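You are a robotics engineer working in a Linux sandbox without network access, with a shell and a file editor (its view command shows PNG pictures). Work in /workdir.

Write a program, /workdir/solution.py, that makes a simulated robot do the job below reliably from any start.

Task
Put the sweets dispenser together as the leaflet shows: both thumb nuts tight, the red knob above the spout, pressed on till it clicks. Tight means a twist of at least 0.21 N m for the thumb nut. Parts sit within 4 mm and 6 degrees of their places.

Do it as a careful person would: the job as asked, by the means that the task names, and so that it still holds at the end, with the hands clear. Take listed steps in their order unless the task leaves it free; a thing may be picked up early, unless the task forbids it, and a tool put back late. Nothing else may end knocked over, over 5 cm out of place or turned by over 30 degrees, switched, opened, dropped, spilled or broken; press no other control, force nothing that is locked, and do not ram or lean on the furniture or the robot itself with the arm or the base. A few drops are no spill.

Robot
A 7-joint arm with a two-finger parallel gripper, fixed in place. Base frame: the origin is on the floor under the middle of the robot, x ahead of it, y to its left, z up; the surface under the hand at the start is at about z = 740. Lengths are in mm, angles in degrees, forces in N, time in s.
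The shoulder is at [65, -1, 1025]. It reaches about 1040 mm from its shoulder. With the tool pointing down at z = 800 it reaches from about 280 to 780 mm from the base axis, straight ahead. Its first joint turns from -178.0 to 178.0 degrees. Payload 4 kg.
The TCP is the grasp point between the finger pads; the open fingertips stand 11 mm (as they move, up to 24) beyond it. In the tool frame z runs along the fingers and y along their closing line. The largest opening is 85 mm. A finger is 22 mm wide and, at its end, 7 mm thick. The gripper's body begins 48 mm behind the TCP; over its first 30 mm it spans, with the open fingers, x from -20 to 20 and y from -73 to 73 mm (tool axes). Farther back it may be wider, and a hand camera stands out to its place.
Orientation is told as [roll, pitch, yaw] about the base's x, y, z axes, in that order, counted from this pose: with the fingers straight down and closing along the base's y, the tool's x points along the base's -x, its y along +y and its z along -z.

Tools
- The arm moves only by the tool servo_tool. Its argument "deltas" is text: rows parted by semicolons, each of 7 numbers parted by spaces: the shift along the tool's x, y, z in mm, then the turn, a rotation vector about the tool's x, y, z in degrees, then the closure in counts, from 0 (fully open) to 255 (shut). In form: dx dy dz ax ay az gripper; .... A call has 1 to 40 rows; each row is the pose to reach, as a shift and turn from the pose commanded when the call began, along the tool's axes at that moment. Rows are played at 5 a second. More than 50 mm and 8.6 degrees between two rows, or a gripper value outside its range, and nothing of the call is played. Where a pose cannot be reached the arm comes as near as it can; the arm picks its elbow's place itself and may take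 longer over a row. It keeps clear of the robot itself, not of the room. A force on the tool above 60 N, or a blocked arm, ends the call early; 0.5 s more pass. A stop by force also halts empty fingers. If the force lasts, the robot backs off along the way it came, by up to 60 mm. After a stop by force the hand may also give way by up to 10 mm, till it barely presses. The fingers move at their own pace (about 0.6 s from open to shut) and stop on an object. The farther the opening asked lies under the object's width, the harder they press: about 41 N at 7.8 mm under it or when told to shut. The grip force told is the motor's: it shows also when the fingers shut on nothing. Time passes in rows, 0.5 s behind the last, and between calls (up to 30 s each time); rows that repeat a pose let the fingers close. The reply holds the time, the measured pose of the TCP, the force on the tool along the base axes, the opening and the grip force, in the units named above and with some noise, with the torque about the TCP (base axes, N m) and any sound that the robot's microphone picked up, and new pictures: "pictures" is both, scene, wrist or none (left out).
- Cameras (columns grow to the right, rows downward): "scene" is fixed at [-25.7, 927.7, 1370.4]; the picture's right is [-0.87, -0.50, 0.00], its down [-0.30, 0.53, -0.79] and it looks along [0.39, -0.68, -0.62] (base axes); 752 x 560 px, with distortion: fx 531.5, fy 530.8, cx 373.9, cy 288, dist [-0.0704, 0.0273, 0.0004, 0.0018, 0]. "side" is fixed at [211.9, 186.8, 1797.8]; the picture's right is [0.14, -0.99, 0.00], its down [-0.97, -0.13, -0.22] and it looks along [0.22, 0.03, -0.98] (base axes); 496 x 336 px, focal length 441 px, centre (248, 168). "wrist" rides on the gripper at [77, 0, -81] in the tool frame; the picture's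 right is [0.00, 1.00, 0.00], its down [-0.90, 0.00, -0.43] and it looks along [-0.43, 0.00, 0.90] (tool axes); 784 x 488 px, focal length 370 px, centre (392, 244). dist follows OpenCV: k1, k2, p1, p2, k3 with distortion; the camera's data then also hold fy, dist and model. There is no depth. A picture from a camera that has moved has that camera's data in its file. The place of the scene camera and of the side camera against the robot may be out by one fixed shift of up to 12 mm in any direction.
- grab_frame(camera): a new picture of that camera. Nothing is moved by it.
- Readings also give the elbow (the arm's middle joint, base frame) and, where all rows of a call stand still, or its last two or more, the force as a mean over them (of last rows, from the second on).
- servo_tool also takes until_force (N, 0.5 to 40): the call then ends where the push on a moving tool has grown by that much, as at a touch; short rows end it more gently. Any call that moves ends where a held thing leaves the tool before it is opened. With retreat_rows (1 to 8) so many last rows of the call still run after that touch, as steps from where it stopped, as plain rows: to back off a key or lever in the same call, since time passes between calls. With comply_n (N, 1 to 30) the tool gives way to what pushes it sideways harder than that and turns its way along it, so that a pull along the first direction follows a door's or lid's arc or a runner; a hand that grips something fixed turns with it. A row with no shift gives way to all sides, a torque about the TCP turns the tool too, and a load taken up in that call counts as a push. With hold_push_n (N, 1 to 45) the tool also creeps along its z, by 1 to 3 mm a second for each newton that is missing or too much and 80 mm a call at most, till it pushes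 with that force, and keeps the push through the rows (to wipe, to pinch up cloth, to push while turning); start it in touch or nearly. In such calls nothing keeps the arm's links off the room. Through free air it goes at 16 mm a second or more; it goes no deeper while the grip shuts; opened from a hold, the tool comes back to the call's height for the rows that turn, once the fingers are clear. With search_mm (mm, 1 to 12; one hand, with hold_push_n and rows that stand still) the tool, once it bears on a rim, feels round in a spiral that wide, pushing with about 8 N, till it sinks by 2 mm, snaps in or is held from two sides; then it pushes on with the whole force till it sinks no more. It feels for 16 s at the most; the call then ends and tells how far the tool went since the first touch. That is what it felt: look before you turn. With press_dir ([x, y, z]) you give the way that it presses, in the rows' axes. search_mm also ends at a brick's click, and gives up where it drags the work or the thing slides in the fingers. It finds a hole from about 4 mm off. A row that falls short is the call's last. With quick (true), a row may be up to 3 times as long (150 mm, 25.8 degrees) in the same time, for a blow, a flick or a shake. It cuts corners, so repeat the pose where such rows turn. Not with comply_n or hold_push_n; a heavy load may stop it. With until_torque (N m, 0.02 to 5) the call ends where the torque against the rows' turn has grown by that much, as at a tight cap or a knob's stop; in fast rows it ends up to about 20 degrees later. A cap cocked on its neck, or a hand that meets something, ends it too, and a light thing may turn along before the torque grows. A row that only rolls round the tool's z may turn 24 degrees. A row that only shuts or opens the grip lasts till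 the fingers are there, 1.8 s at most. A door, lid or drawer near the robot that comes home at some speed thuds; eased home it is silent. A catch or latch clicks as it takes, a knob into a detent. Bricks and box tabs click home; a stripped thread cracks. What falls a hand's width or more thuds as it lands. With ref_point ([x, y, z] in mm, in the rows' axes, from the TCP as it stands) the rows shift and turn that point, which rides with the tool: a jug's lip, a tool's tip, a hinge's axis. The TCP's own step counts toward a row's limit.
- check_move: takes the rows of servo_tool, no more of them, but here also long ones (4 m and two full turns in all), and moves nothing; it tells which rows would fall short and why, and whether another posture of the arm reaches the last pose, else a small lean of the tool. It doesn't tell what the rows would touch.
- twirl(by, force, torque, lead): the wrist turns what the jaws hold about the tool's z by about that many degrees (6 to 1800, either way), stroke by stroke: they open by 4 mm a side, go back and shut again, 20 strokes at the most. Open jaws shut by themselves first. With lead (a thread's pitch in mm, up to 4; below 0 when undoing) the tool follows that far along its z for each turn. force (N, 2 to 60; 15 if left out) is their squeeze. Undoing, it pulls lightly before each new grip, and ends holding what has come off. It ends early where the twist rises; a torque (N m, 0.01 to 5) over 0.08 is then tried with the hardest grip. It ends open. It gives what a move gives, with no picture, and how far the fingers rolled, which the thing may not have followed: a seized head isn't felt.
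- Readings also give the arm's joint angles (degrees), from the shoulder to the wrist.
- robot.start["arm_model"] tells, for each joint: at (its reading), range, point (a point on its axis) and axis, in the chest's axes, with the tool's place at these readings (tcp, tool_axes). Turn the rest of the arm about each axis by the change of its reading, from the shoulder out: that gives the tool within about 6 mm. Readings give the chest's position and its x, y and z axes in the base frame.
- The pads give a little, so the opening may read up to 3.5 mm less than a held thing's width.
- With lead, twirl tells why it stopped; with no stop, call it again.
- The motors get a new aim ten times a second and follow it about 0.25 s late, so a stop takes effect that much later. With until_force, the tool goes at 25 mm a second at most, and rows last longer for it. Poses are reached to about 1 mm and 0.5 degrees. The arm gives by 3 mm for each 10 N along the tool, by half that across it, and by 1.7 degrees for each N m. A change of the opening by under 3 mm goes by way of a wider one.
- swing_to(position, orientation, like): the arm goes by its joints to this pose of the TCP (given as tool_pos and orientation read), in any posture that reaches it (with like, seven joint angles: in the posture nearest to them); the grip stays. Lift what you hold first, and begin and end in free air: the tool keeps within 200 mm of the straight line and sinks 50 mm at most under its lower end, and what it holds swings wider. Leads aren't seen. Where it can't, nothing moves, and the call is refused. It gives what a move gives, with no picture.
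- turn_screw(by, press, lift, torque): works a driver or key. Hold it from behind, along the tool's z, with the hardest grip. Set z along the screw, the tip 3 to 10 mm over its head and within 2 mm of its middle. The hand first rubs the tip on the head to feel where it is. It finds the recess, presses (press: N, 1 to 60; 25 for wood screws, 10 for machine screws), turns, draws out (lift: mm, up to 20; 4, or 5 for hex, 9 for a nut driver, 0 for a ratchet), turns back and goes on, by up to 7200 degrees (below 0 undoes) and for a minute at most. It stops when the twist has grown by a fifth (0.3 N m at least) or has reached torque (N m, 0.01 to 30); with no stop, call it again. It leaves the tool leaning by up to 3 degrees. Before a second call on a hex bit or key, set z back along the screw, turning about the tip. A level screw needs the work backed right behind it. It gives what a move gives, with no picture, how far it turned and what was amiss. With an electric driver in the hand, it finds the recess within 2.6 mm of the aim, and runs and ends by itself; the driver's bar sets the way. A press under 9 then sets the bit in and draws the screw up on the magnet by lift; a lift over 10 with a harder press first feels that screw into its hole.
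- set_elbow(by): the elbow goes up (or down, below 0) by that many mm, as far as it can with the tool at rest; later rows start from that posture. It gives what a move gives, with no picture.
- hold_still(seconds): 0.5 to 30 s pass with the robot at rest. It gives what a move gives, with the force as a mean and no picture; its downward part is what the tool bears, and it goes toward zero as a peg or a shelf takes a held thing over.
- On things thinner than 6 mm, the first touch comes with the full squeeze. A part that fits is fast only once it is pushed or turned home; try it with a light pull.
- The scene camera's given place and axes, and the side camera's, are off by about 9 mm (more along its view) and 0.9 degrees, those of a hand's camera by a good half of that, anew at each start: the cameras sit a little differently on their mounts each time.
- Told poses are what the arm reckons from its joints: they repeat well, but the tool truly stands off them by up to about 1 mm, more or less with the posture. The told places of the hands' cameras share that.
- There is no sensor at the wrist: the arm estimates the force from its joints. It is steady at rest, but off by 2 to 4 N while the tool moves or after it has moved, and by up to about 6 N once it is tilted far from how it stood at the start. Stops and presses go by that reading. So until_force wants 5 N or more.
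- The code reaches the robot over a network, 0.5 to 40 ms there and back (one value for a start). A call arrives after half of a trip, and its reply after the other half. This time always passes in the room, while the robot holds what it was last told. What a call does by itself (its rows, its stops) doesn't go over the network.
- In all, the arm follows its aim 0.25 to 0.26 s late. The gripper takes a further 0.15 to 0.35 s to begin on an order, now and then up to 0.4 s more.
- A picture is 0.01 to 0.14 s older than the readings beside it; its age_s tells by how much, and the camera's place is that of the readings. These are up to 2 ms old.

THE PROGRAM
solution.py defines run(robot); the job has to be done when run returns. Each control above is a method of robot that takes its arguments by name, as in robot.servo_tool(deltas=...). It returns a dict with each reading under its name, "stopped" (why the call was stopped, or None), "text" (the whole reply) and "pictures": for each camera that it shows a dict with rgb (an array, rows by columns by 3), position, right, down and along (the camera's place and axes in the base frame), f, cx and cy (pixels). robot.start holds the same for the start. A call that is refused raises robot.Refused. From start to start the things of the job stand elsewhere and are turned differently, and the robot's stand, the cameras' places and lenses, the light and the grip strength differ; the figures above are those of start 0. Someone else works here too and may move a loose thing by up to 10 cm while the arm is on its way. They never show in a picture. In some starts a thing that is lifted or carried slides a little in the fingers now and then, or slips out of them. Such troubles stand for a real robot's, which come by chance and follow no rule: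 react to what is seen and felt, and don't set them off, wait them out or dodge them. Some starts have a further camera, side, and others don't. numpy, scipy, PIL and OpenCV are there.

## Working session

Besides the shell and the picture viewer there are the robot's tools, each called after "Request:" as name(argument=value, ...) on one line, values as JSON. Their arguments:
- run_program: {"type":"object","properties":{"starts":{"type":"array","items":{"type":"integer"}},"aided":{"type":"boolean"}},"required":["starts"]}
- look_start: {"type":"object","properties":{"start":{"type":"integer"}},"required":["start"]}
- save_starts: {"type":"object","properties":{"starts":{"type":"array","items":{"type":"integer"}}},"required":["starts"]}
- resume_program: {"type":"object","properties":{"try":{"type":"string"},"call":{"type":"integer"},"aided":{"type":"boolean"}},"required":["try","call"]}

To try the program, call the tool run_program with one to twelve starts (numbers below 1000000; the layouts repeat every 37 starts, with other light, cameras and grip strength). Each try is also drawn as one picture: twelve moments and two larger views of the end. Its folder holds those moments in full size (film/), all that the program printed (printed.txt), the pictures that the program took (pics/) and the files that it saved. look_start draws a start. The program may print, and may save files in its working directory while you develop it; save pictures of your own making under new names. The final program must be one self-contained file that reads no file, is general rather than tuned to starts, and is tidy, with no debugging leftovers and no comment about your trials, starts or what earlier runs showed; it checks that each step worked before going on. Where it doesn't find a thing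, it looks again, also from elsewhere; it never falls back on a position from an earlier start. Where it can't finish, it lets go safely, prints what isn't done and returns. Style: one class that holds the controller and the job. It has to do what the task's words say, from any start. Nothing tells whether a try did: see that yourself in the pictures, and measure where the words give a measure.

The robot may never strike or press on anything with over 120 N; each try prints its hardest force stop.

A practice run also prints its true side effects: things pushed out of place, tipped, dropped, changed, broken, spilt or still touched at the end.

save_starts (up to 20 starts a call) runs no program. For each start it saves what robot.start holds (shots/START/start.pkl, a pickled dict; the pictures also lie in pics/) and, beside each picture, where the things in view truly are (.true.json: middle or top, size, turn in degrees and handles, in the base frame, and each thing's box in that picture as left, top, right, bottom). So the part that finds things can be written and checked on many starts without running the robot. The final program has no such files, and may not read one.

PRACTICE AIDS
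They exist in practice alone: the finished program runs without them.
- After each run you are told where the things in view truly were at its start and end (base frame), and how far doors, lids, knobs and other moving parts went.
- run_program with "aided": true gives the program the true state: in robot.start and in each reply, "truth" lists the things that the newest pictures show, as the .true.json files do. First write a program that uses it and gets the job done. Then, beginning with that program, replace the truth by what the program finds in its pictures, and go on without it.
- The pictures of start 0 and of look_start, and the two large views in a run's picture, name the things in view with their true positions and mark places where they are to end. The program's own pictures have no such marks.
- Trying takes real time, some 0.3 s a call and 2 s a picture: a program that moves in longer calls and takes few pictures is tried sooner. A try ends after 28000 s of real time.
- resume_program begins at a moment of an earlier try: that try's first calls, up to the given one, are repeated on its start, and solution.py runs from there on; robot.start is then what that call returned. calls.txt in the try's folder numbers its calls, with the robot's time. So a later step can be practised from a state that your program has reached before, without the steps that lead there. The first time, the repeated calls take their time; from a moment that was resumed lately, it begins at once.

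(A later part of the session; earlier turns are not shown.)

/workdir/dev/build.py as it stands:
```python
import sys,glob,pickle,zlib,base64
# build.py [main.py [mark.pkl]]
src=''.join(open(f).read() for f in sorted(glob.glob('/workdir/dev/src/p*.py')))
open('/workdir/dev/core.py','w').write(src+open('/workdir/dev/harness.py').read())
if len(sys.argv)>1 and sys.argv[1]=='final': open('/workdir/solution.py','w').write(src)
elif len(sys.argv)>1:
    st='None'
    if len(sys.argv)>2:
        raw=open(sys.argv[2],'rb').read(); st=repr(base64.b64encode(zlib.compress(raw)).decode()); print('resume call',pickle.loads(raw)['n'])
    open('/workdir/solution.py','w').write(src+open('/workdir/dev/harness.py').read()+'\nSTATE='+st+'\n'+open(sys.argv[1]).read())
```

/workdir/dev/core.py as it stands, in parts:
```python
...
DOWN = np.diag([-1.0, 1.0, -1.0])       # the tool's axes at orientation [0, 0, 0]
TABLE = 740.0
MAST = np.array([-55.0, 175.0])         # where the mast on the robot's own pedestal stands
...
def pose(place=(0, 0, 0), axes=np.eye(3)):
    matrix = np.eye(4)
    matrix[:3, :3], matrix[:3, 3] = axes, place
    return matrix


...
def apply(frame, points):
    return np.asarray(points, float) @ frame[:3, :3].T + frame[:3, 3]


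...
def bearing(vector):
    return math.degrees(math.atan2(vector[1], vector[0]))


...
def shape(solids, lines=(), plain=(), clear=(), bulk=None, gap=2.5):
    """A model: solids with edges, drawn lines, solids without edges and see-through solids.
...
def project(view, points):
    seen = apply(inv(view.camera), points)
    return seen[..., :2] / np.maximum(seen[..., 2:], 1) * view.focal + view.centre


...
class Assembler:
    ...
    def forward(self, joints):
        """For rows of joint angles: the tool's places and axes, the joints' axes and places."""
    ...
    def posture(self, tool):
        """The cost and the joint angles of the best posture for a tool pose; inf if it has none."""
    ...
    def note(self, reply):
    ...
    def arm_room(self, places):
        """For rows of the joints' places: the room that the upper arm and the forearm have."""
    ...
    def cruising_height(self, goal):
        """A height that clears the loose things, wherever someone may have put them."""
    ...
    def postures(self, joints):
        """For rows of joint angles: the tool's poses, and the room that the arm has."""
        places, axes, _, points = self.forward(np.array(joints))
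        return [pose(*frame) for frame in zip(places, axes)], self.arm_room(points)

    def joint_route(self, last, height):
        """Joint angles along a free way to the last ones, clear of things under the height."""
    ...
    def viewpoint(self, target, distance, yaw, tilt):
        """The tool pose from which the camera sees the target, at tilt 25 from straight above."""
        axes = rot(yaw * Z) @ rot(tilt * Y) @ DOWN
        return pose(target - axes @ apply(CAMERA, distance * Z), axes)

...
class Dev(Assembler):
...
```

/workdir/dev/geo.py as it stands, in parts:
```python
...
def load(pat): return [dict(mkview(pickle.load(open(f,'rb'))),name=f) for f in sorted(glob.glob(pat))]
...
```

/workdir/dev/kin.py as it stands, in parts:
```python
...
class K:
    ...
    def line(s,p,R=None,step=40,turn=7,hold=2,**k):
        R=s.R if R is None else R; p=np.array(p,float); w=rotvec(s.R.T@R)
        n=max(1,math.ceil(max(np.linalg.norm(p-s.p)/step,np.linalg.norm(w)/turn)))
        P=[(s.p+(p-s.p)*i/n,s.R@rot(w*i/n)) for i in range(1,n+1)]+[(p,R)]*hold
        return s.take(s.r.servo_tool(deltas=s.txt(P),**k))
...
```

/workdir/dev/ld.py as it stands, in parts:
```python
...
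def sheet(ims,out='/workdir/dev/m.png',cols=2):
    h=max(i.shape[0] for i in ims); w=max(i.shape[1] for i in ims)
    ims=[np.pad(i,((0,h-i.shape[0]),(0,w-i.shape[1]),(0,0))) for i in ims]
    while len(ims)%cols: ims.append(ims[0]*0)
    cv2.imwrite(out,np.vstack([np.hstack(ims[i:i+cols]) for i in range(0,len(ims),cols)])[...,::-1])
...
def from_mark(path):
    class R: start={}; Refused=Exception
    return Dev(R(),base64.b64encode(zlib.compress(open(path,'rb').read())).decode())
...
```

Request:
run_program(starts=[24,7,16,30], aided=true)

```text
start 24: the program ran to its end; ended at 1149 s after 736 calls; force stops 0; side effects: none; picture: runs/055_start24/film.png
truly, at the start (base frame, mm): catch dish middle [162.0, 356.0, 751.0], turned -116.0 degrees; wheel housing middle [50.0, 505.0, 766.0], turned -46.0 degrees; paddle wheel middle [-10.0, 613.0, 759.0], turned -38.0 degrees; sweets hopper middle [164.0, 727.0, 797.0], turned 56.0 degrees; hopper baffle middle [720.0, 267.0, 770.0], turned 126.0 degrees; hopper lid middle [389.0, 265.0, 754.0], turned -116.0 degrees; sweets ticket middle [467.0, 108.0, 770.0], turned -9.0 degrees; thumb nut middle [-61.0, 547.0, 747.0], turned -13.0 degrees; thumb nut middle [502.0, 398.0, 747.0], turned -11.0 degrees; dispenser knob middle [590.0, 148.0, 752.0], turned -100.0 degrees; ticket rest middle [467.0, 110.0, 748.0], turned -9.0 degrees; dispenser stand middle [287.0, 457.0, 808.0], turned -45.0 degrees; leaflet middle [587.0, 612.0, 873.0], turned -49.0 degrees
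truly, at the end (base frame, mm): catch dish middle [249.0, 418.0, 761.0], turned -44.0 degrees; wheel housing middle [318.0, 488.0, 836.0], turned -45.0 degrees; paddle wheel middle [312.0, 481.0, 840.0], turned -45.0 degrees; sweets hopper middle [318.0, 489.0, 921.0], turned 135.0 degrees; hopper baffle middle [317.0, 490.0, 938.0], turned 135.0 degrees; hopper lid middle [477.0, 255.0, 754.0], turned -177.0 degrees; sweets ticket middle [467.0, 108.0, 770.0], turned -9.0 degrees; thumb nut middle [-61.0, 547.0, 747.0], turned -13.0 degrees; thumb nut middle [502.0, 398.0, 747.0], turned -11.0 degrees; dispenser knob middle [590.0, 148.0, 752.0], turned -100.0 degrees; leaflet middle [587.0, 612.0, 873.0], turned -49.0 degrees
N 21.9 dish:1 housing:1 hopper:1 hopper:1 hopper:1 baffle:1 lid:10 FAIL:lid

start 7: the program ran to its end; ended at 977 s after 607 calls; force stops 0; side effects: none; picture: runs/055_start7/film.png
truly, at the start (base frame, mm): catch dish middle [691.0, 294.0, 751.0], turned -88.0 degrees; wheel housing middle [310.0, 209.0, 766.0], turned 174.0 degrees; paddle wheel middle [255.0, 481.0, 759.0], turned -31.0 degrees; sweets hopper middle [233.0, 660.0, 797.0], turned 64.0 degrees; hopper baffle middle [576.0, 201.0, 770.0], turned 99.0 degrees; hopper lid middle [685.0, -61.0, 754.0], turned -155.0 degrees; sweets ticket middle [605.0, 56.0, 770.0], turned -75.0 degrees; thumb nut middle [363.0, 460.0, 747.0], turned 55.0 degrees; thumb nut middle [242.0, 314.0, 747.0], turned 28.0 degrees; dispenser knob middle [865.0, 156.0, 752.0], turned 112.0 degrees; dispenser stand middle [429.0, 316.0, 808.0], turned -45.0 degrees
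truly, at the end (base frame, mm): catch dish middle [390.0, 278.0, 761.0], turned -45.0 degrees; wheel housing middle [460.0, 346.0, 836.0], turned 135.0 degrees; paddle wheel middle [453.0, 339.0, 840.0], turned -45.0 degrees; sweets hopper middle [460.0, 348.0, 921.0], turned -45.0 degrees; hopper baffle middle [459.0, 348.0, 938.0], turned 136.0 degrees; hopper lid middle [459.0, 347.0, 984.0], turned 135.0 degrees; sweets ticket middle [605.0, 56.0, 770.0], turned -75.0 degrees; thumb nut middle [363.0, 460.0, 747.0], turned 55.0 degrees; thumb nut middle [242.0, 314.0, 747.0], turned 28.0 degrees; dispenser knob middle [865.0, 156.0, 752.0], turned 112.0 degrees; dispenser stand middle [429.0, 316.0, 808.0], turned -45.0 degrees; leaflet middle [660.0, 584.0, 873.0], turned -46.0 degrees
N 38.1 dish:1 housing:1 hopper:1 hopper:1 hopper:1 baffle:1 lid:1

start 16: the program ran to its end; ended at 339 s after 198 calls; force stops 0; side effects: none; picture: runs/055_start16/film.png
truly, at the start (base frame, mm): catch dish middle [365.0, 312.0, 751.0], turned -148.0 degrees; wheel housing middle [500.0, 547.0, 766.0], turned -96.0 degrees; paddle wheel middle [387.0, 574.0, 759.0], turned -71.0 degrees; sweets hopper middle [611.0, 619.0, 797.0], turned 95.0 degrees; hopper baffle middle [790.0, -29.0, 770.0], turned 77.0 degrees; hopper lid middle [561.0, 199.0, 754.0], turned -176.0 degrees; sweets ticket middle [441.0, 71.0, 770.0], turned -109.0 degrees; thumb nut middle [389.0, 428.0, 747.0], turned 42.0 degrees; thumb nut middle [435.0, 164.0, 747.0], turned 68.0 degrees; dispenser knob middle [436.0, -37.0, 752.0], turned -65.0 degrees; ticket rest middle [443.0, 70.0, 748.0], turned -109.0 degrees
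truly, at the end (base frame, mm): catch dish middle [471.0, 369.0, 761.0], turned -90.0 degrees; wheel housing middle [26.0, 182.0, 75.0], turned -83.0 degrees; paddle wheel middle [387.0, 574.0, 759.0], turned -71.0 degrees; sweets hopper middle [611.0, 619.0, 797.0], turned 95.0 degrees; hopper baffle middle [790.0, -29.0, 770.0], turned 77.0 degrees; hopper lid middle [561.0, 199.0, 754.0], turned -176.0 degrees; sweets ticket middle [441.0, 71.0, 770.0], turned -109.0 degrees; thumb nut middle [389.0, 428.0, 747.0], turned 42.0 degrees; thumb nut middle [435.0, 164.0, 747.0], turned 68.0 degrees; dispenser knob middle [436.0, -37.0, 752.0], turned -65.0 degrees; dispenser stand middle [527.0, 370.0, 808.0], turned -90.0 degrees
N 37.3 dish:1 housing:1 FAIL:housing

start 30: the program ran to its end; ended at 1154 s after 665 calls; force stops 0; side effects: none; picture: runs/055_start30/film.png
truly, at the start (base frame, mm): catch dish middle [380.0, 131.0, 751.0], turned -123.0 degrees; wheel housing middle [279.0, 237.0, 766.0], turned 108.0 degrees; paddle wheel middle [45.0, 591.0, 759.0], turned -8.0 degrees; sweets hopper middle [300.0, 613.0, 797.0], turned 49.0 degrees; hopper baffle middle [680.0, 195.0, 770.0], turned -47.0 degrees; hopper lid middle [572.0, 288.0, 754.0], turned 54.0 degrees; sweets ticket middle [518.0, 140.0, 770.0], turned -26.0 degrees; thumb nut middle [155.0, 496.0, 747.0], turned 86.0 degrees; thumb nut middle [100.0, 408.0, 747.0], turned -38.0 degrees; dispenser knob middle [647.0, 119.0, 752.0], turned 111.0 degrees; dispenser stand middle [358.0, 387.0, 808.0], turned -45.0 degrees; ticket rest middle [519.0, 141.0, 748.0], turned -26.0 degrees; leaflet middle [630.0, 607.0, 873.0], turned -43.0 degrees
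truly, at the end (base frame, mm): catch dish middle [319.0, 347.0, 761.0], turned 135.0 degrees; wheel housing middle [389.0, 418.0, 836.0], turned 135.0 degrees; paddle wheel middle [381.0, 411.0, 840.0], turned -45.0 degrees; sweets hopper middle [389.0, 418.0, 921.0], turned 135.0 degrees; hopper baffle middle [389.0, 418.0, 938.0], turned 135.0 degrees; hopper lid middle [389.0, 418.0, 984.0], turned 135.0 degrees; sweets ticket middle [518.0, 140.0, 770.0], turned -26.0 degrees; thumb nut middle [155.0, 496.0, 747.0], turned 86.0 degrees; thumb nut middle [100.0, 408.0, 747.0], turned -38.0 degrees; dispenser knob middle [647.0, 119.0, 752.0], turned 111.0 degrees; dispenser stand middle [358.0, 387.0, 808.0], turned -45.0 degrees; leaflet middle [631.0, 607.0, 873.0], turned -44.0 degrees; ticket rest middle [519.0, 141.0, 748.0], turned -26.0 degrees
N 41.6 dish:1 housing:1 hopper:1 hopper:1 hopper:1 baffle:2 lid:1
```

```bash
cd /workdir/runs; awk '/DROP lid/{n++} n>=1' 055_start24/log.txt | grep -v "swing" | cut -c1-170 | head -60; echo ======;  awk '/DROP housing/{n++} n>=1' 055_start16/log.txt | grep -v "swing" | cut -c1-170 | head -8
```

```text
  DROP lid 9 19 [ 383.  328. 1047.]
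Setback: the lid slipped out of the fingers.
  at t 873.9 call 536 tool [ 383.  327. 1048.] open 0.0
== mark lid538 call 538 t 876.5 cpu 205
  TRUTH moved lid [397.0, 305.0, 754.0] -105.0 180 26
  find lid v[127] 1.33 at [397. 306. 754.] up [-0.01  0.01 -1.  ] yaw 75 err [-0.  1.  0.] tyaw -105.0 tilt 180
  find lid v[129, 130, 131] 1.37 at [397. 306. 754.] up [ 0.   -0.01 -1.  ] yaw 75 err [ 0.  1. -0.] tyaw -105.0 tilt 180
  plan lid None cpu 1
  plan lid None cpu 1
  plan lid None cpu 1
  plan lid None cpu 1
  plan lid None cpu 1
  plan lid None cpu 1
  plan lid None cpu 1
  plan lid None cpu 1
  plan lid None cpu 1
  plan lid None cpu 1
  plan lid None cpu 1
  plan lid None cpu 1
  plan lid None cpu 1
  plan lid None cpu 1
  plan lid None cpu 1
  plan lid None cpu 1
  plan lid None cpu 1
  plan lid None cpu 1
  plan lid None cpu 1
  plan lid 738 (grip 80 w62, 59, 59) cpu 2
  v132 place_again lid 0.82 d [0.1 0.7 0. ] [-0.  -0.   0.1] err [ 0.6  2.2 -0.1] yaw -0.1 tilt 180
  v133 place_again lid 0.96 d [-0.2  0.3  0. ] [-0. -0. -0.] err [ 0.4  2.5 -0.1] yaw -0.1 tilt 180
  v134 place_again lid 0.85 d [0.2 0.4 0. ] [ 0.  -0.   1.2] err [ 0.5  2.9 -0.1] yaw 1.1 tilt 179
  at t 998.1 call 590 tool [426. 258. 822.] open 69.9
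== mark lid592 call 592 t 1000.5 cpu 251
   [609 check: row 20, 21, 22 (row 20: joint 6, 7 at its end (1 is at the shoulder); short by 8.0 mm and 2.0 degrees; another posture of the arm reaches the last pose)]
   [611 check: row 20, 21, 22 (row 20: joint 6, 7 at its end (1 is at the shoulder); short by 8.0 mm and 2.0 degrees; another posture of the arm reaches the last pose)]
Setback: there is no free way for the arm.
  at t 1024.0 call 611 tool [ 563.  430. 1360.] open 77.9
== mark lid611 call 611 t 1024.0 cpu 255
   [627 check: row 18, 19 (row 18: joint 6, 7 at its end (1 is at the shoulder); short by 16.0 mm and 6.0 degrees; another posture of the arm reaches the last pose)]
   [630 check: row 21, 22 (row 21: joint 6, 7 at its end (1 is at the shoulder); short by 19.0 mm and 5.0 degrees; another posture of the arm reaches the last pose)]
Setback: there is no free way for the arm.
  at t 1044.7 call 630 tool [ 580.  324. 1356.] open 77.9
== mark lid630 call 630 t 1044.7 cpu 258
   [644 check: row 18, 19 (row 18: joint 6, 7 at its end (1 is at the shoulder); short by 19.0 mm and 6.0 degrees; another posture of the arm reaches the last pose)]
   [646 check: row 18, 19 (row 18: joint 6, 7 at its end (1 is at the shoulder); short by 19.0 mm and 6.0 degrees; another posture of the arm reaches the last pose)]
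Setback: there is no free way for the arm.
  at t 1060.1 call 646 tool [ 602.  325. 1267.] open 77.9
== mark lid646 call 646 t 1060.1 cpu 261
   [660 check: row 16, 17 (row 16: joint 6, 7 at its end (1 is at the shoulder); short by 11.0 mm and 5.0 degrees; another posture of the arm reaches the last pose)]
   [662 check: row 16, 17 (row 16: joint 6, 7 at its end (1 is at the shoulder); short by 11.0 mm and 5.0 degrees; another posture of the arm reaches the last pose)]
Setback: there is no free way for the arm.
  at t 1075.1 call 662 tool [ 432.  437. 1067.] open 77.9
== mark lid664 call 664 t 1078.1 cpu 265
   [680 check: row 19, 20 (row 19: joint 6, 7 at its end (1 is at the shoulder); short by 14.0 mm and 5.0 degrees; another posture of the arm reaches the last pose)]
   [682 check: row 19, 20 (row 19: joint 6, 7 at its end (1 is at the shoulder); short by 14.0 mm and 5.0 degrees; another posture of the arm reaches the last pose)]
Setback: there is no free way for the arm.
  at t 1094.2 call 682 tool [ 523.  343. 1235.] open 85.2
== mark lid682 call 682 t 1094.2 cpu 268
   [699 check: row 19, 20 (row 19: joint 6, 7 at its end (1 is at the shoulder); short by 17.0 mm and 6.0 degrees; another posture of the arm reaches the last pose)]
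   [701 check: row 19, 20 (row 19: joint 6, 7 at its end (1 is at the shoulder); short by 17.0 mm and 6.0 degrees; another posture of the arm reaches the last pose)]
Setback: there is no free way for the arm.
======
  DROP housing 30 56 [544. 453. 963.]
   [164 heard: thud]
Setback: the housing slipped out of the fingers.
  at t 244.6 call 165 tool [544. 453. 963.] open 0.0
== mark housing167 call 167 t 247.8 cpu 40
  TRUTH moved housing [26.0, 182.0, 75.0] -83.0 90 585
  find housing v[42] 0.67 at [605. 612. 770.] up [ 0.99  0.04 -0.09] yaw 3 err [579. 430. 695.] tyaw -83.0 tilt 90
  find hopper v[43, 44] 1.26 at [611. 621. 797.] up [-0. -0.  1.] yaw -265 err [-0.  2.  0.] tyaw 95.0 tilt 0
```

View /workdir/runs/055_start24/film.png

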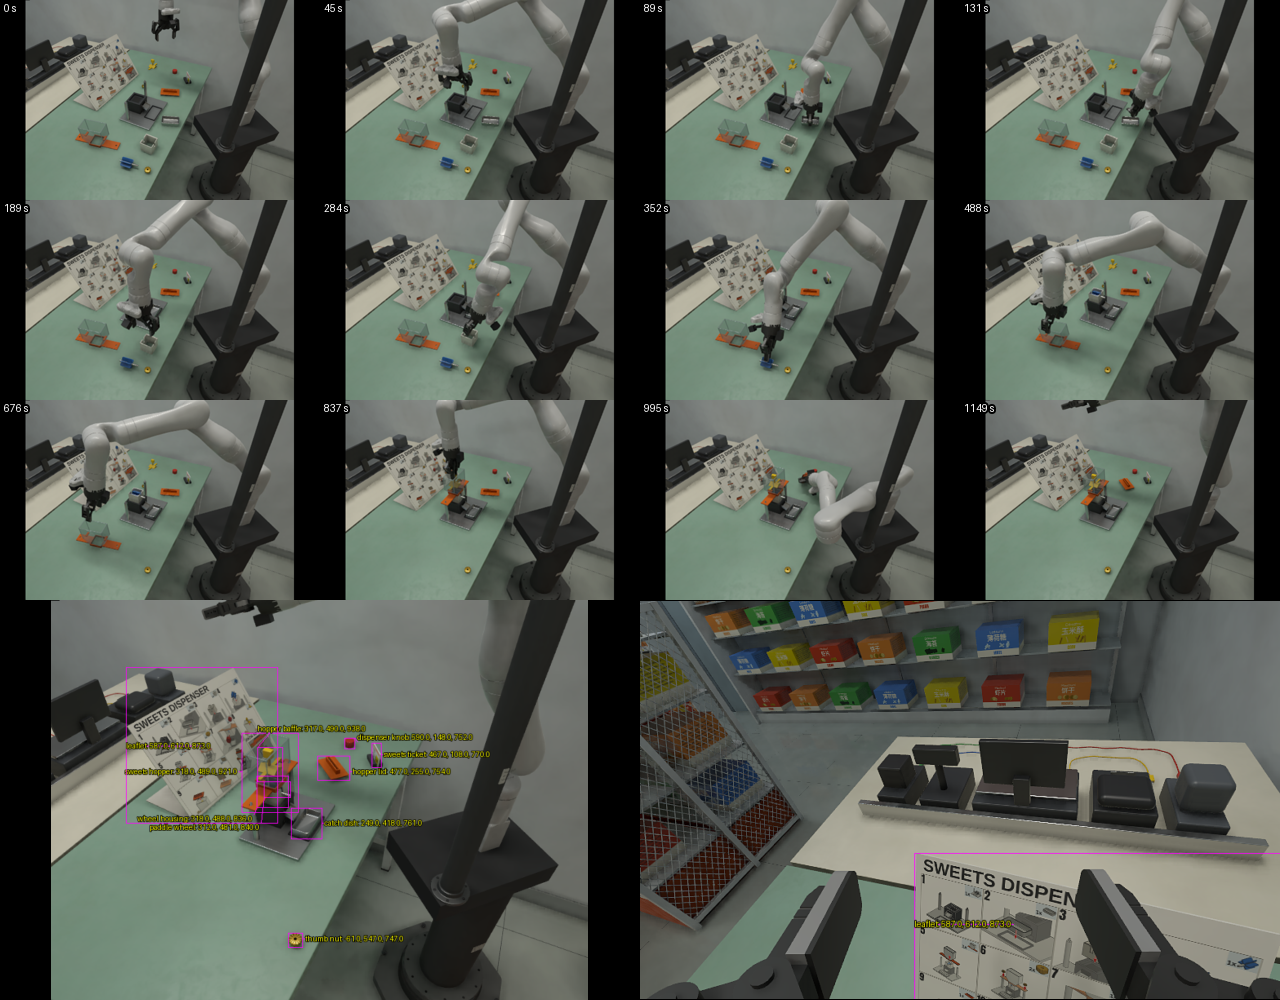

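```bash
cd /workdir/runs; awk '/mark lid592/{n++} n>=1' 055_start24/log.txt | cut -c1-210 | head -48; sed -n '570,612p' 055_start24/calls.txt | cut -c1-200 | grep -n "" | sed -n '1,43p' | cut -c1-150
```

```text
== mark lid592 call 592 t 1000.5 cpu 251
   [593 swing]
   [594 swing]
   [595 swing_to REFUSED it found no way there; nothing moved]
   [600 swing]
   [601 swing]
   [602 swing_to REFUSED it found no way there; nothing moved]
   [606 swing]
   [607 swing]
   [608 swing_to REFUSED it found no way there; nothing moved]
   [609 check: row 20, 21, 22 (row 20: joint 6, 7 at its end (1 is at the shoulder); short by 8.0 mm and 2.0 degrees; another posture of the arm reaches the last pose)]
   [610 swing_to REFUSED it found no way there; nothing moved]
   [611 check: row 20, 21, 22 (row 20: joint 6, 7 at its end (1 is at the shoulder); short by 8.0 mm and 2.0 degrees; another posture of the arm reaches the last pose)]
Setback: there is no free way for the arm.
  at t 1024.0 call 611 tool [ 563.  430. 1360.] open 77.9
== mark lid611 call 611 t 1024.0 cpu 255
   [612 swing_to REFUSED it found no way there; nothing moved]
   [616 swing]
   [617 swing]
   [618 swing]
   [619 swing]
   [620 swing]
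   [621 swing_to REFUSED it found no way there; nothing moved]
   [625 swing]
   [626 swing_to REFUSED it found no way there; nothing moved]
   [627 check: row 18, 19 (row 18: joint 6, 7 at its end (1 is at the shoulder); short by 16.0 mm and 6.0 degrees; another posture of the arm reaches the last pose)]
   [628 swing]
   [629 swing_to REFUSED it found no way there; nothing moved]
   [630 check: row 21, 22 (row 21: joint 6, 7 at its end (1 is at the shoulder); short by 19.0 mm and 5.0 degrees; another posture of the arm reaches the last pose)]
Setback: there is no free way for the arm.
  at t 1044.7 call 630 tool [ 580.  324. 1356.] open 77.9
== mark lid630 call 630 t 1044.7 cpu 258
   [631 swing_to REFUSED it found no way there; nothing moved]
   [635 swing]
   [636 swing_to REFUSED it found no way there; nothing moved]
   [640 swing]
   [641 swing]
   [642 swing]
   [643 swing_to REFUSED it found no way there; nothing moved]
   [644 check: row 18, 19 (row 18: joint 6, 7 at its end (1 is at the shoulder); short by 19.0 mm and 6.0 degrees; another posture of the arm reaches the last pose)]
   [645 swing_to REFUSED it found no way there; nothing moved]
   [646 check: row 18, 19 (row 18: joint 6, 7 at its end (1 is at the shoulder); short by 19.0 mm and 6.0 degrees; another posture of the arm reaches the last pose)]
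Setback: there is no free way for the arm.
  at t 1060.1 call 646 tool [ 602.  325. 1267.] open 77.9
== mark lid646 call 646 t 1060.1 cpu 261
   [647 swing]
   [648 swing_to REFUSED it found no way there; nothing moved]
   [652 swing]
1:570 964.4 s servo_tool
2:571 965.3 s servo_tool
3:572 966.2 s servo_tool
4:573 968.7 s servo_tool
5:574 969.6 s servo_tool
6:575 970.5 s servo_tool
7:576 971.5 s servo_tool
8:577 972.4 s servo_tool
9:578 973.9 s servo_tool
10:579 973.9 s grab_frame
11:580 974.8 s servo_tool
12:581 981.8 s swing_to
13:582 983.7 s swing_to
14:583 983.8 s check_move
15:584 988.1 s servo_tool
16:585 990.8 s servo_tool
17:586 995.5 s servo_tool
18:587 997.0 s servo_tool
19:588 998.1 s servo_tool
20:589 999.4 s servo_tool
21:590 1000.5 s servo_tool
22:591 1002.6 s swing_to
23:592 1004.0 s swing_to
24:593 1004.0 s check_move
25:594 1010.1 s servo_tool
26:595 1012.6 s servo_tool
27:596 1012.6 s grab_frame
28:597 1015.7 s swing_to
29:598 1016.8 s swing_to
30:599 1016.9 s check_move
31:600 1019.8 s servo_tool
32:601 1019.8 s grab_frame
33:602 1022.2 s swing_to
34:603 1024.0 s swing_to
35:604 1024.1 s check_move
36:605 1024.5 s check_move
37:606 1025.0 s check_move
38:607 1028.9 s servo_tool
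39:608 1028.9 s grab_frame
40:609 1031.8 s swing_to
41:610 1033.0 s swing_to
42:611 1034.2 s swing_to
43:612 1035.2 s swing_to
```

```bash
cd /workdir/dev; cat > t32.py <<'EOF'
from ld import *
for m in ('lid538','lid592','lid611','lid630','lid646','lid664','lid682'):
    B=from_mark('/workdir/runs/055_start24/mark_%s.pkl'%m); print(m,B.joints,B.tool[:3,3].round(0),B.tool[:3,2].round(2))
B=from_mark('/workdir/runs/055_start24/mark_lid592.pkl'); print(B.limits.T)
th=B.things['lid']; target=np.r_[apply(th.pose,th.shape.middle)[:2],TABLE+15]
for m in ('lid592','lid611','lid630'):
    B=from_mark('/workdir/runs/055_start24/mark_%s.pkl'%m)
    tool=B.viewpoint(target,320,bearing(target)+180,25); c,j=B.posture(tool); print('goal',round(c),j.round(0))
    for s in B.joint_route(j,B.cruising_height(tool)):
        T,g=B.postures([s]); P=B.forward(np.array([s]))[3][0]
        print('   ',s.round(0),T[0][:3,3].round(0),g.round(0),'elbow',P[3].round(0),'wrist',P[5].round(0))
EOF
OMP_NUM_THREADS=1 python3 t32.py; grep -c "found no way" ../runs/0[45]*/log.txt | grep -v ":0"
```

```text
lid538 [38.9 20.7 -9.6 71.8  3.4 87.8 35.4] [ 383.  328. 1098.] [ 0.  0. -1.]
lid592 [ -57.5  -80.8 -100.5  139.8   48.   -22.9   46.9] [383. 258. 847.] [ 0.86  0.   -0.51]
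lid611 [-91.6 -23.6 -93.3  82.   92.  -48.1 -91.1] [ 563.  430. 1360.] [ 0.64  0.72 -0.25]
lid630 [-90.4 -23.3 -79.9  79.  108.2 -56.5 -96. ] [ 580.  324. 1356.] [ 0.72  0.56 -0.41]
lid646 [-91.2 -26.6 -85.9  93.9  94.8 -44.7 -90.9] [ 602.  325. 1267.] [ 0.77  0.52 -0.39]
lid664 [ -96.3  -31.2 -103.8   79.1  127.4  -79.2  -98.7] [ 424.  416. 1112.] [ 0.15  0.41 -0.9 ]
lid682 [-88.9 -21.7 -87.5  87.2 117.4 -60.9 -87.7] [ 523.  343. 1235.] [ 0.53  0.57 -0.63]
[[-175. -126. -175.    2. -175. -117. -175.]
 [ 175.  126.  175.  145.  175.  117.  175.]]
goal 2 [ 33.  11.  -0. 115.   4.  29.  -8.]
    [-50. -74. -86. 136.  38. -21.  38.] [389. 344. 991.] [-49.] elbow [-208.  307. 1131.] wrist [ 100.  276. 1079.]
    [-37. -60. -72. 130.  33. -15.  29.] [ 347.  402. 1158.] [-6.] elbow [-238.  214. 1231.] wrist [  68.  272. 1190.]
    [-18. -40. -51. 124.  25.  -4.  18.] [ 362.  336. 1286.] [-43.] elbow [-202.   76. 1346.] wrist [  84.  201. 1309.]
    [  7. -15. -26. 120.  15.  12.   6.] [ 456.  259. 1200.] [88.] elbow [ -49.  -19. 1431.] wrist [ 208.  140. 1342.]
    [ 20.  -2. -13. 118.   9.  20.  -1.] [ 474.  250. 1087.] [132.] elbow [  49.  -10. 1446.] wrist [ 283.  148. 1308.]
    [ 33.  11.  -0. 115.   4.  29.  -8.] [457. 243. 969.] [135.] elbow [ 133.   40. 1438.] wrist [ 342.  182. 1250.]
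goal 2 [ 33.  11.  -0. 115.   4.  29.  -8.]
    [-79. -17. -84.  87.  82. -40. -85.] [ 554.  383. 1434.] [15.] elbow [  25.  124. 1426.] wrist [ 336.  163. 1448.]
    [-63. -13. -72.  91.  71. -30. -74.] [ 556.  332. 1478.] [31.] elbow [   7.   82. 1434.] wrist [ 316.  138. 1447.]
    [-46.  -8. -60.  96.  59. -20. -63.] [ 578.  275. 1467.] [67.] elbow [   8.   42. 1441.] wrist [ 314.  117. 1432.]
    [-27.  -3. -45. 100.  46.  -8. -49.] [ 609.  230. 1386.] [108.] elbow [  30.    7. 1445.] wrist [ 325.  107. 1401.]
    [ -8.   1. -30. 105.  32.   4. -36.] [ 614.  219. 1252.] [133.] elbow [  66.   -7. 1446.] wrist [ 341.  116. 1357.]
    [ 12.   6. -15. 110.  18.  16. -22.] [ 563.  232. 1097.] [134.] elbow [ 105.    4. 1443.] wrist [ 350.  144. 1304.]
    [ 33.  11.  -0. 115.   4.  29.  -8.] [457. 243. 969.] [135.] elbow [ 133.   40. 1438.] wrist [ 342.  182. 1250.]
goal 2 [ 33.  11.  -0. 115.   4.  29.  -8.]
    [-84. -20. -76.  83. 101. -50. -91.] [ 578.  312. 1402.] [13.] elbow [  34.  149. 1418.] wrist [ 342.  128. 1480.]
    [-77. -17. -71.  86.  93. -44. -86.] [ 581.  288. 1435.] [14.] elbow [  23.  123. 1426.] wrist [ 333.  105. 1472.]
    [-61. -13. -60.  91.  80. -33. -74.] [ 577.  256. 1485.] [32.] elbow [   5.   80. 1435.] wrist [ 318.   88. 1462.]
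    [-44.  -8. -49.  95.  66. -22. -62.] [ 596.  211. 1476.] [69.] elbow [   8.   40. 1441.] wrist [ 320.   76. 1441.]
    [-25.  -3. -37. 100.  51.  -9. -48.] [ 626.  180. 1394.] [109.] elbow [  31.    6. 1445.] wrist [ 334.   78. 1404.]
    [ -6.   1. -25. 105.  36.   3. -35.] [ 629.  185. 1257.] [134.] elbow [  67.   -7. 1446.] wrist [ 350.   98. 1357.]
    [ 13.   6. -13. 110.  20.  16. -21.] [ 574.  215. 1099.] [134.] elbow [ 105.    5. 1443.] wrist [ 355.  136. 1304.]
    [ 33.  11.  -0. 115.   4.  29.  -8.] [457. 243. 969.] [135.] elbow [ 133.   40. 1438.] wrist [ 342.  182. 1250.]
../runs/048_start5/log.txt:1
../runs/051_start12/log.txt:1
../runs/051_start6/log.txt:6
../runs/054_start7/log.txt:1
../runs/055_start24/log.txt:34
```

```bash
cd /workdir; ls runs/055_start24/film | head -20; cat shots/24/pics/000_scene.json | head -c 700; echo; python3 - <<'EOF'
import pickle,numpy as np
for n in (0,7,24,16):
    s=pickle.load(open('/workdir/shots/%d/start.pkl'%n,'rb')); print(n,s['chest position'],s['chest axes'][0],np.round(s['arm_model']['point'][:2]).tolist(),s['joint angles'],s['elbow'])
EOF
```

```text
00_0s.png
01_45s.png
02_89s.png
03_131s.png
04_189s.png
05_284s.png
06_352s.png
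07_488s.png
08_676s.png
09_837s.png
10_995s.png
11_1149s.png
{"position": [-447.4, 650.7, 1470.4], "right": [-0.3428, -0.9394, 0.0], "down": [-0.6139, 0.224, -0.7569], "along": [0.7111, -0.2594, -0.6535], "f": 542.5, "cx": 373.9, "cy": 288.0, "fy": 541.8, "dist": [-0.0704, 0.0273, 0.0004, 0.0018, 0], "model": "radial", "age_s": 0.088}
0 [0.1, 0.1, 1024.8] [1.0, 0.0004, 0.0] [[60.0, 0.0, -128.0], [65.0, -1.0, 0.0]] [74.9, 19.0, -4.9, 82.3, 1.6, 79.0, 100.2] [101.3, 130.0, 1422.7]
7 [0.1, 0.1, 1024.9] [1.0, 0.0004, 0.0] [[60.0, 0.0, -128.0], [65.0, -1.0, 0.0]] [75.5, 15.4, -4.2, 81.9, 1.1, 82.8, 100.4] [93.1, 106.1, 1430.9]
24 [0.0, 0.1, 1025.0] [1.0, 0.0004, 0.0] [[60.0, 0.0, -128.0], [62.0, -5.0, 0.0]] [25.2, 25.5, -13.9, 71.2, 5.9, 83.9, 141.6] [225.1, 71.1, 1404.9]
16 [-0.1, 0.1, 1024.8] [1.0, 0.0, 0.0] [[60.0, 0.0, -128.0], [61.0, -5.0, 0.0]] [14.1, 9.1, 38.0, 92.5, -5.7, 80.4, -155.6] [130.0, 10.8, 1439.9]
```

```bash
cd /workdir/dev; cat > t33.py <<'EOF'
from ld import *
import json
c=json.load(open('/workdir/shots/24/pics/000_scene.json'))
im=cv2.imread('/workdir/runs/055_start24/film/10_995s.png')[...,::-1].copy(); print(im.shape)
k=im.shape[1]/752
v=Record(camera=pose(c['position'],np.c_[c['right'],c['down'],c['along']]),focal=np.array([c['f']]*2)*k,centre=np.array([c['cx'],c['cy']])*k)
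B=from_mark('/workdir/runs/055_start24/mark_lid592.pkl'); P=B.forward(np.array([B.joints]))[3][0]; print(P.round(0),B.arm_room(P[None]))
for a,b in ((1,3),(3,5)): cv2.line(im,tuple(project(v,P[a]).astype(int)),tuple(project(v,P[b]).astype(int)),(255,0,0),2)
cv2.line(im,tuple(project(v,np.r_[MAST,800]).astype(int)),tuple(project(v,np.r_[MAST,1300]).astype(int)),(0,255,255),2)
sheet([im],cols=1)
EOF
python3 t33.py; grep -n "^58[0-9]\|^59[0-3]" ../runs/055_start24/calls.txt | head -0; awk '/DROP lid/{n++} n>=1' ../runs/055_start24/log.txt | sed -n '27,45p' | cut -c1-200
```

```text
(400, 640, 3)
[[  60.    0.  897.]
 [  55.   -3. 1025.]
 [ -61.  169. 1059.]
 [-175.  344. 1086.]
 [  18.  286. 1030.]
 [ 116.  257. 1005.]
 [ 260.  257.  920.]] [-73.76082997]
  plan lid 738 (grip 80 w62, 59, 59) cpu 2
   [558 swing]
   [559 swing]
   [560 swing] [-25.   1. -70. 120.  55.  -5.  55.] [ 5. -0.  5. -0.  4.  0. -5.]
   [561 swing]
   [562 swing]
   [563 swing_to REFUSED it found no way there; nothing moved]
  v132 place_again lid 0.82 d [0.1 0.7 0. ] [-0.  -0.   0.1] err [ 0.6  2.2 -0.1] yaw -0.1 tilt 180
  v133 place_again lid 0.96 d [-0.2  0.3  0. ] [-0. -0. -0.] err [ 0.4  2.5 -0.1] yaw -0.1 tilt 180
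  v134 place_again lid 0.85 d [0.2 0.4 0. ] [ 0.  -0.   1.2] err [ 0.5  2.9 -0.1] yaw 1.1 tilt 179
   [582 swing]
   [583 swing]
   [584 swing_to REFUSED it found no way there; nothing moved]
  at t 998.1 call 590 tool [426. 258. 822.] open 69.9
== mark lid592 call 592 t 1000.5 cpu 251
   [593 swing]
   [594 swing]
   [595 swing_to REFUSED it found no way there; nothing moved]
   [600 swing]
```

View /workdir/dev/m.png

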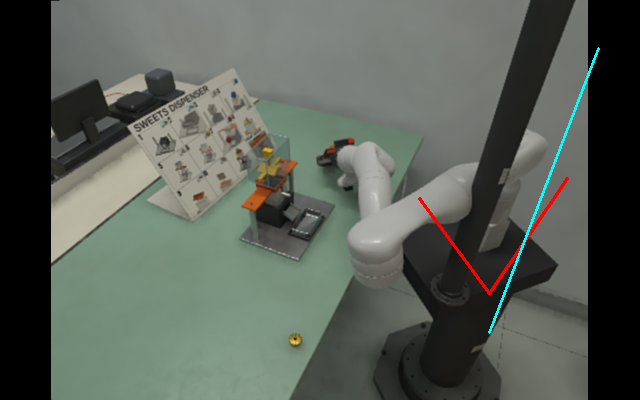

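```bash
cd /workdir/dev; cat > t33.py <<'EOF'
from ld import *
import json
def view(n):
    c=json.load(open('/workdir/shots/%d/pics/000_scene.json'%n))
    return Record(camera=pose(c['position'],np.c_[c['right'],c['down'],c['along']]),focal=np.array([c['f']]*2),centre=np.array([c['cx'],c['cy']]))
def line(im,v,a,b,col): cv2.line(im,tuple(project(v,a).astype(int)),tuple(project(v,b).astype(int)),col,2)
im=cv2.resize(cv2.imread('/workdir/runs/055_start24/film/10_995s.png')[:,51:588,::-1],(752,560)); v=view(24)
B=from_mark('/workdir/runs/055_start24/mark_lid592.pkl'); P=B.forward(np.array([B.joints]))[3][0]
for a,b in ((1,3),(3,5)): line(im,v,P[a],P[b],(255,0,0))
line(im,v,np.r_[MAST,800],np.r_[MAST,1300],(0,255,255)); ims=[im]
for n in (0,16,7):
    im=cv2.imread('/workdir/shots/%d/pics/000_scene.png'%n)[...,::-1].copy(); line(im,view(n),np.r_[MAST,800],np.r_[MAST,1300],(0,255,255)); ims.append(im)
sheet(ims,cols=2)
EOF
python3 t33.py
```

```text
(no output)
```

View /workdir/dev/m.png

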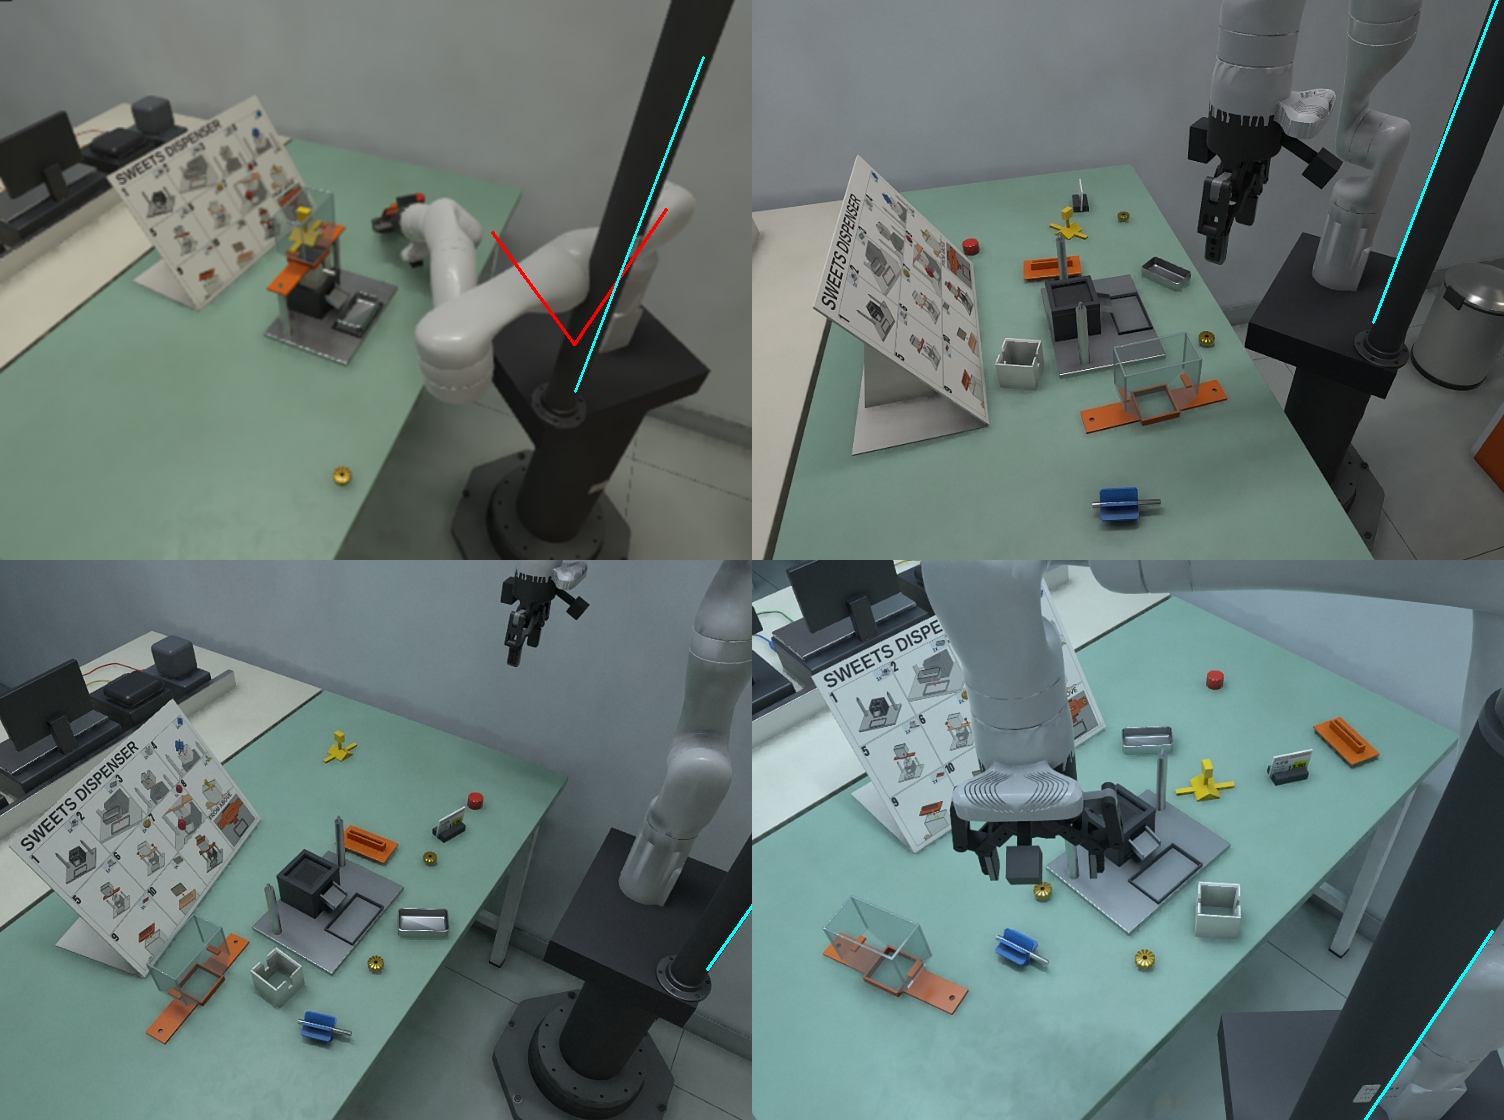

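```bash
cd /workdir/dev; cat > m15.py <<'EOF'
def run(robot):
    a=Dev(robot,None); a.robot=robot
    def go(j,tag=''):
        j=np.array(j,float); t=a.postures([j])[0][0]
        ang=Rotation.from_matrix(t[:3,:3]@DOWN).as_euler('xyz',degrees=True)
        try: a.note(robot.swing_to(position=t[:3,3].tolist(),orientation=ang.tolist(),like=j.tolist())); r='ok %.0f'%np.abs(a.joints-j).max()
        except robot.Refused as e: r='REFUSED'
        print(tag,j.round(0),t[:3,3].round(0),t[:3,2].round(1),r)
    out=sys.stdout; sys.stdout=open('log.txt','w',buffering=1)
    W=[[33,11,0,100,4,50,60],[33,11,0,100,4,40,-8],[12,6,-15,110,18,16,-22],[-8,1,-30,105,32,4,-36],[-27,-3,-45,100,46,-8,-49],[-46,-8,-60,96,59,-20,-63],[-63,-13,-72,91,71,-30,-74],[-79,-17,-84,87,82,-40,-85],[-91.6,-23.6,-93.3,82,92,-48.1,-91.1]]
    for j in W+W[::-1]: go(j)
    for j4 in (90,80,70,60,50,40,30): go([20,11,0,j4,4,40,-8],'up')
    sys.stdout.close(); sys.stdout=out
EOF
python3 build.py m15.py
```

```text
(no output)
```

Request:
run_program(starts=[24], aided=true)

```text
start 24: the program ran to its end; ended at 52 s after 25 calls; force stops 0; side effects: none; picture: runs/056_start24/film.png
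truly, at the start (base frame, mm): catch dish middle [162.0, 356.0, 751.0], turned -116.0 degrees; wheel housing middle [50.0, 505.0, 766.0], turned -46.0 degrees; paddle wheel middle [-10.0, 613.0, 759.0], turned -38.0 degrees; sweets hopper middle [164.0, 727.0, 797.0], turned 56.0 degrees; hopper baffle middle [720.0, 267.0, 770.0], turned 126.0 degrees; hopper lid middle [389.0, 265.0, 754.0], turned -116.0 degrees; sweets ticket middle [467.0, 108.0, 770.0], turned -9.0 degrees; thumb nut middle [-61.0, 547.0, 747.0], turned -13.0 degrees; thumb nut middle [502.0, 398.0, 747.0], turned -11.0 degrees; dispenser knob middle [590.0, 148.0, 752.0], turned -100.0 degrees; ticket rest middle [467.0, 110.0, 748.0], turned -9.0 degrees; dispenser stand middle [287.0, 457.0, 808.0], turned -45.0 degrees; leaflet middle [587.0, 612.0, 873.0], turned -49.0 degrees
truly, at the end (base frame, mm): catch dish middle [162.0, 356.0, 751.0], turned -116.0 degrees; wheel housing middle [50.0, 505.0, 766.0], turned -46.0 degrees; paddle wheel middle [-10.0, 613.0, 759.0], turned -38.0 degrees; sweets hopper middle [164.0, 727.0, 797.0], turned 56.0 degrees; hopper baffle middle [720.0, 267.0, 770.0], turned 126.0 degrees; hopper lid middle [389.0, 265.0, 754.0], turned -116.0 degrees; sweets ticket middle [467.0, 108.0, 770.0], turned -9.0 degrees; thumb nut middle [-61.0, 547.0, 747.0], turned -13.0 degrees; thumb nut middle [502.0, 398.0, 747.0], turned -11.0 degrees; dispenser knob middle [590.0, 148.0, 752.0], turned -100.0 degrees
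```

```bash
cat /workdir/runs/056_start24/log.txt
```

```text
 [ 33.  11.   0. 100.   4.  50.  60.] [ 466.  246. 1033.] [ 0.3  0.1 -0.9] ok 0
 [ 33.  11.   0. 100.   4.  40.  -8.] [ 506.  275. 1055.] [ 0.4  0.2 -0.9] ok 2
 [ 12.   6. -15. 110.  18.  16. -22.] [ 567.  228. 1104.] [ 0.7  0.3 -0.7] ok 1
 [ -8.   1. -30. 105.  32.   4. -36.] [ 616.  213. 1258.] [ 0.9  0.3 -0.3] ok 7
 [-27.  -3. -45. 100.  46.  -8. -49.] [ 611.  231. 1388.] [ 0.9  0.4 -0. ] ok 4
 [-46.  -8. -60.  96.  59. -20. -63.] [ 575.  283. 1462.] [0.8 0.5 0.1] ok 5
 [-63. -13. -72.  91.  71. -30. -74.] [ 553.  337. 1480.] [0.8 0.6 0.1] REFUSED
 [-79. -17. -84.  87.  82. -40. -85.] [ 552.  385. 1437.] [ 0.7  0.7 -0. ] REFUSED
 [-92. -24. -93.  82.  92. -48. -91.] [ 563.  430. 1360.] [ 0.6  0.7 -0.3] ok 1
 [-92. -24. -93.  82.  92. -48. -91.] [ 563.  430. 1360.] [ 0.6  0.7 -0.3] ok 1
 [-79. -17. -84.  87.  82. -40. -85.] [ 552.  385. 1437.] [ 0.7  0.7 -0. ] REFUSED
 [-63. -13. -72.  91.  71. -30. -74.] [ 553.  337. 1480.] [0.8 0.6 0.1] REFUSED
 [-46.  -8. -60.  96.  59. -20. -63.] [ 575.  283. 1462.] [0.8 0.5 0.1] ok 3
 [-27.  -3. -45. 100.  46.  -8. -49.] [ 611.  231. 1388.] [ 0.9  0.4 -0. ] ok 3
 [ -8.   1. -30. 105.  32.   4. -36.] [ 616.  213. 1258.] [ 0.9  0.3 -0.3] ok 15
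 [ 12.   6. -15. 110.  18.  16. -22.] [ 567.  228. 1104.] [ 0.7  0.3 -0.7] ok 1
 [ 33.  11.   0. 100.   4.  40.  -8.] [ 506.  275. 1055.] [ 0.4  0.2 -0.9] ok 1
 [ 33.  11.   0. 100.   4.  50.  60.] [ 466.  246. 1033.] [ 0.3  0.1 -0.9] ok 1
up [20. 11.  0. 90.  4. 40. -8.] [ 613.  188. 1138.] [ 0.6  0.2 -0.8] ok 1
up [20. 11.  0. 80.  4. 40. -8.] [ 655.  203. 1230.] [ 0.7  0.2 -0.7] ok 1
up [20. 11.  0. 70.  4. 40. -8.] [ 681.  213. 1328.] [ 0.8  0.3 -0.5] ok 1
up [20. 11.  0. 60.  4. 40. -8.] [ 690.  217. 1430.] [ 0.9  0.3 -0.4] ok 1
up [20. 11.  0. 50.  4. 40. -8.] [ 683.  214. 1532.] [ 0.9  0.3 -0.2] ok 1
up [20. 11.  0. 40.  4. 40. -8.] [ 660.  205. 1631.] [ 1.   0.3 -0. ] ok 1
up [20. 11.  0. 30.  4. 40. -8.] [ 621.  191. 1724.] [0.9 0.3 0.2] ok 1
```

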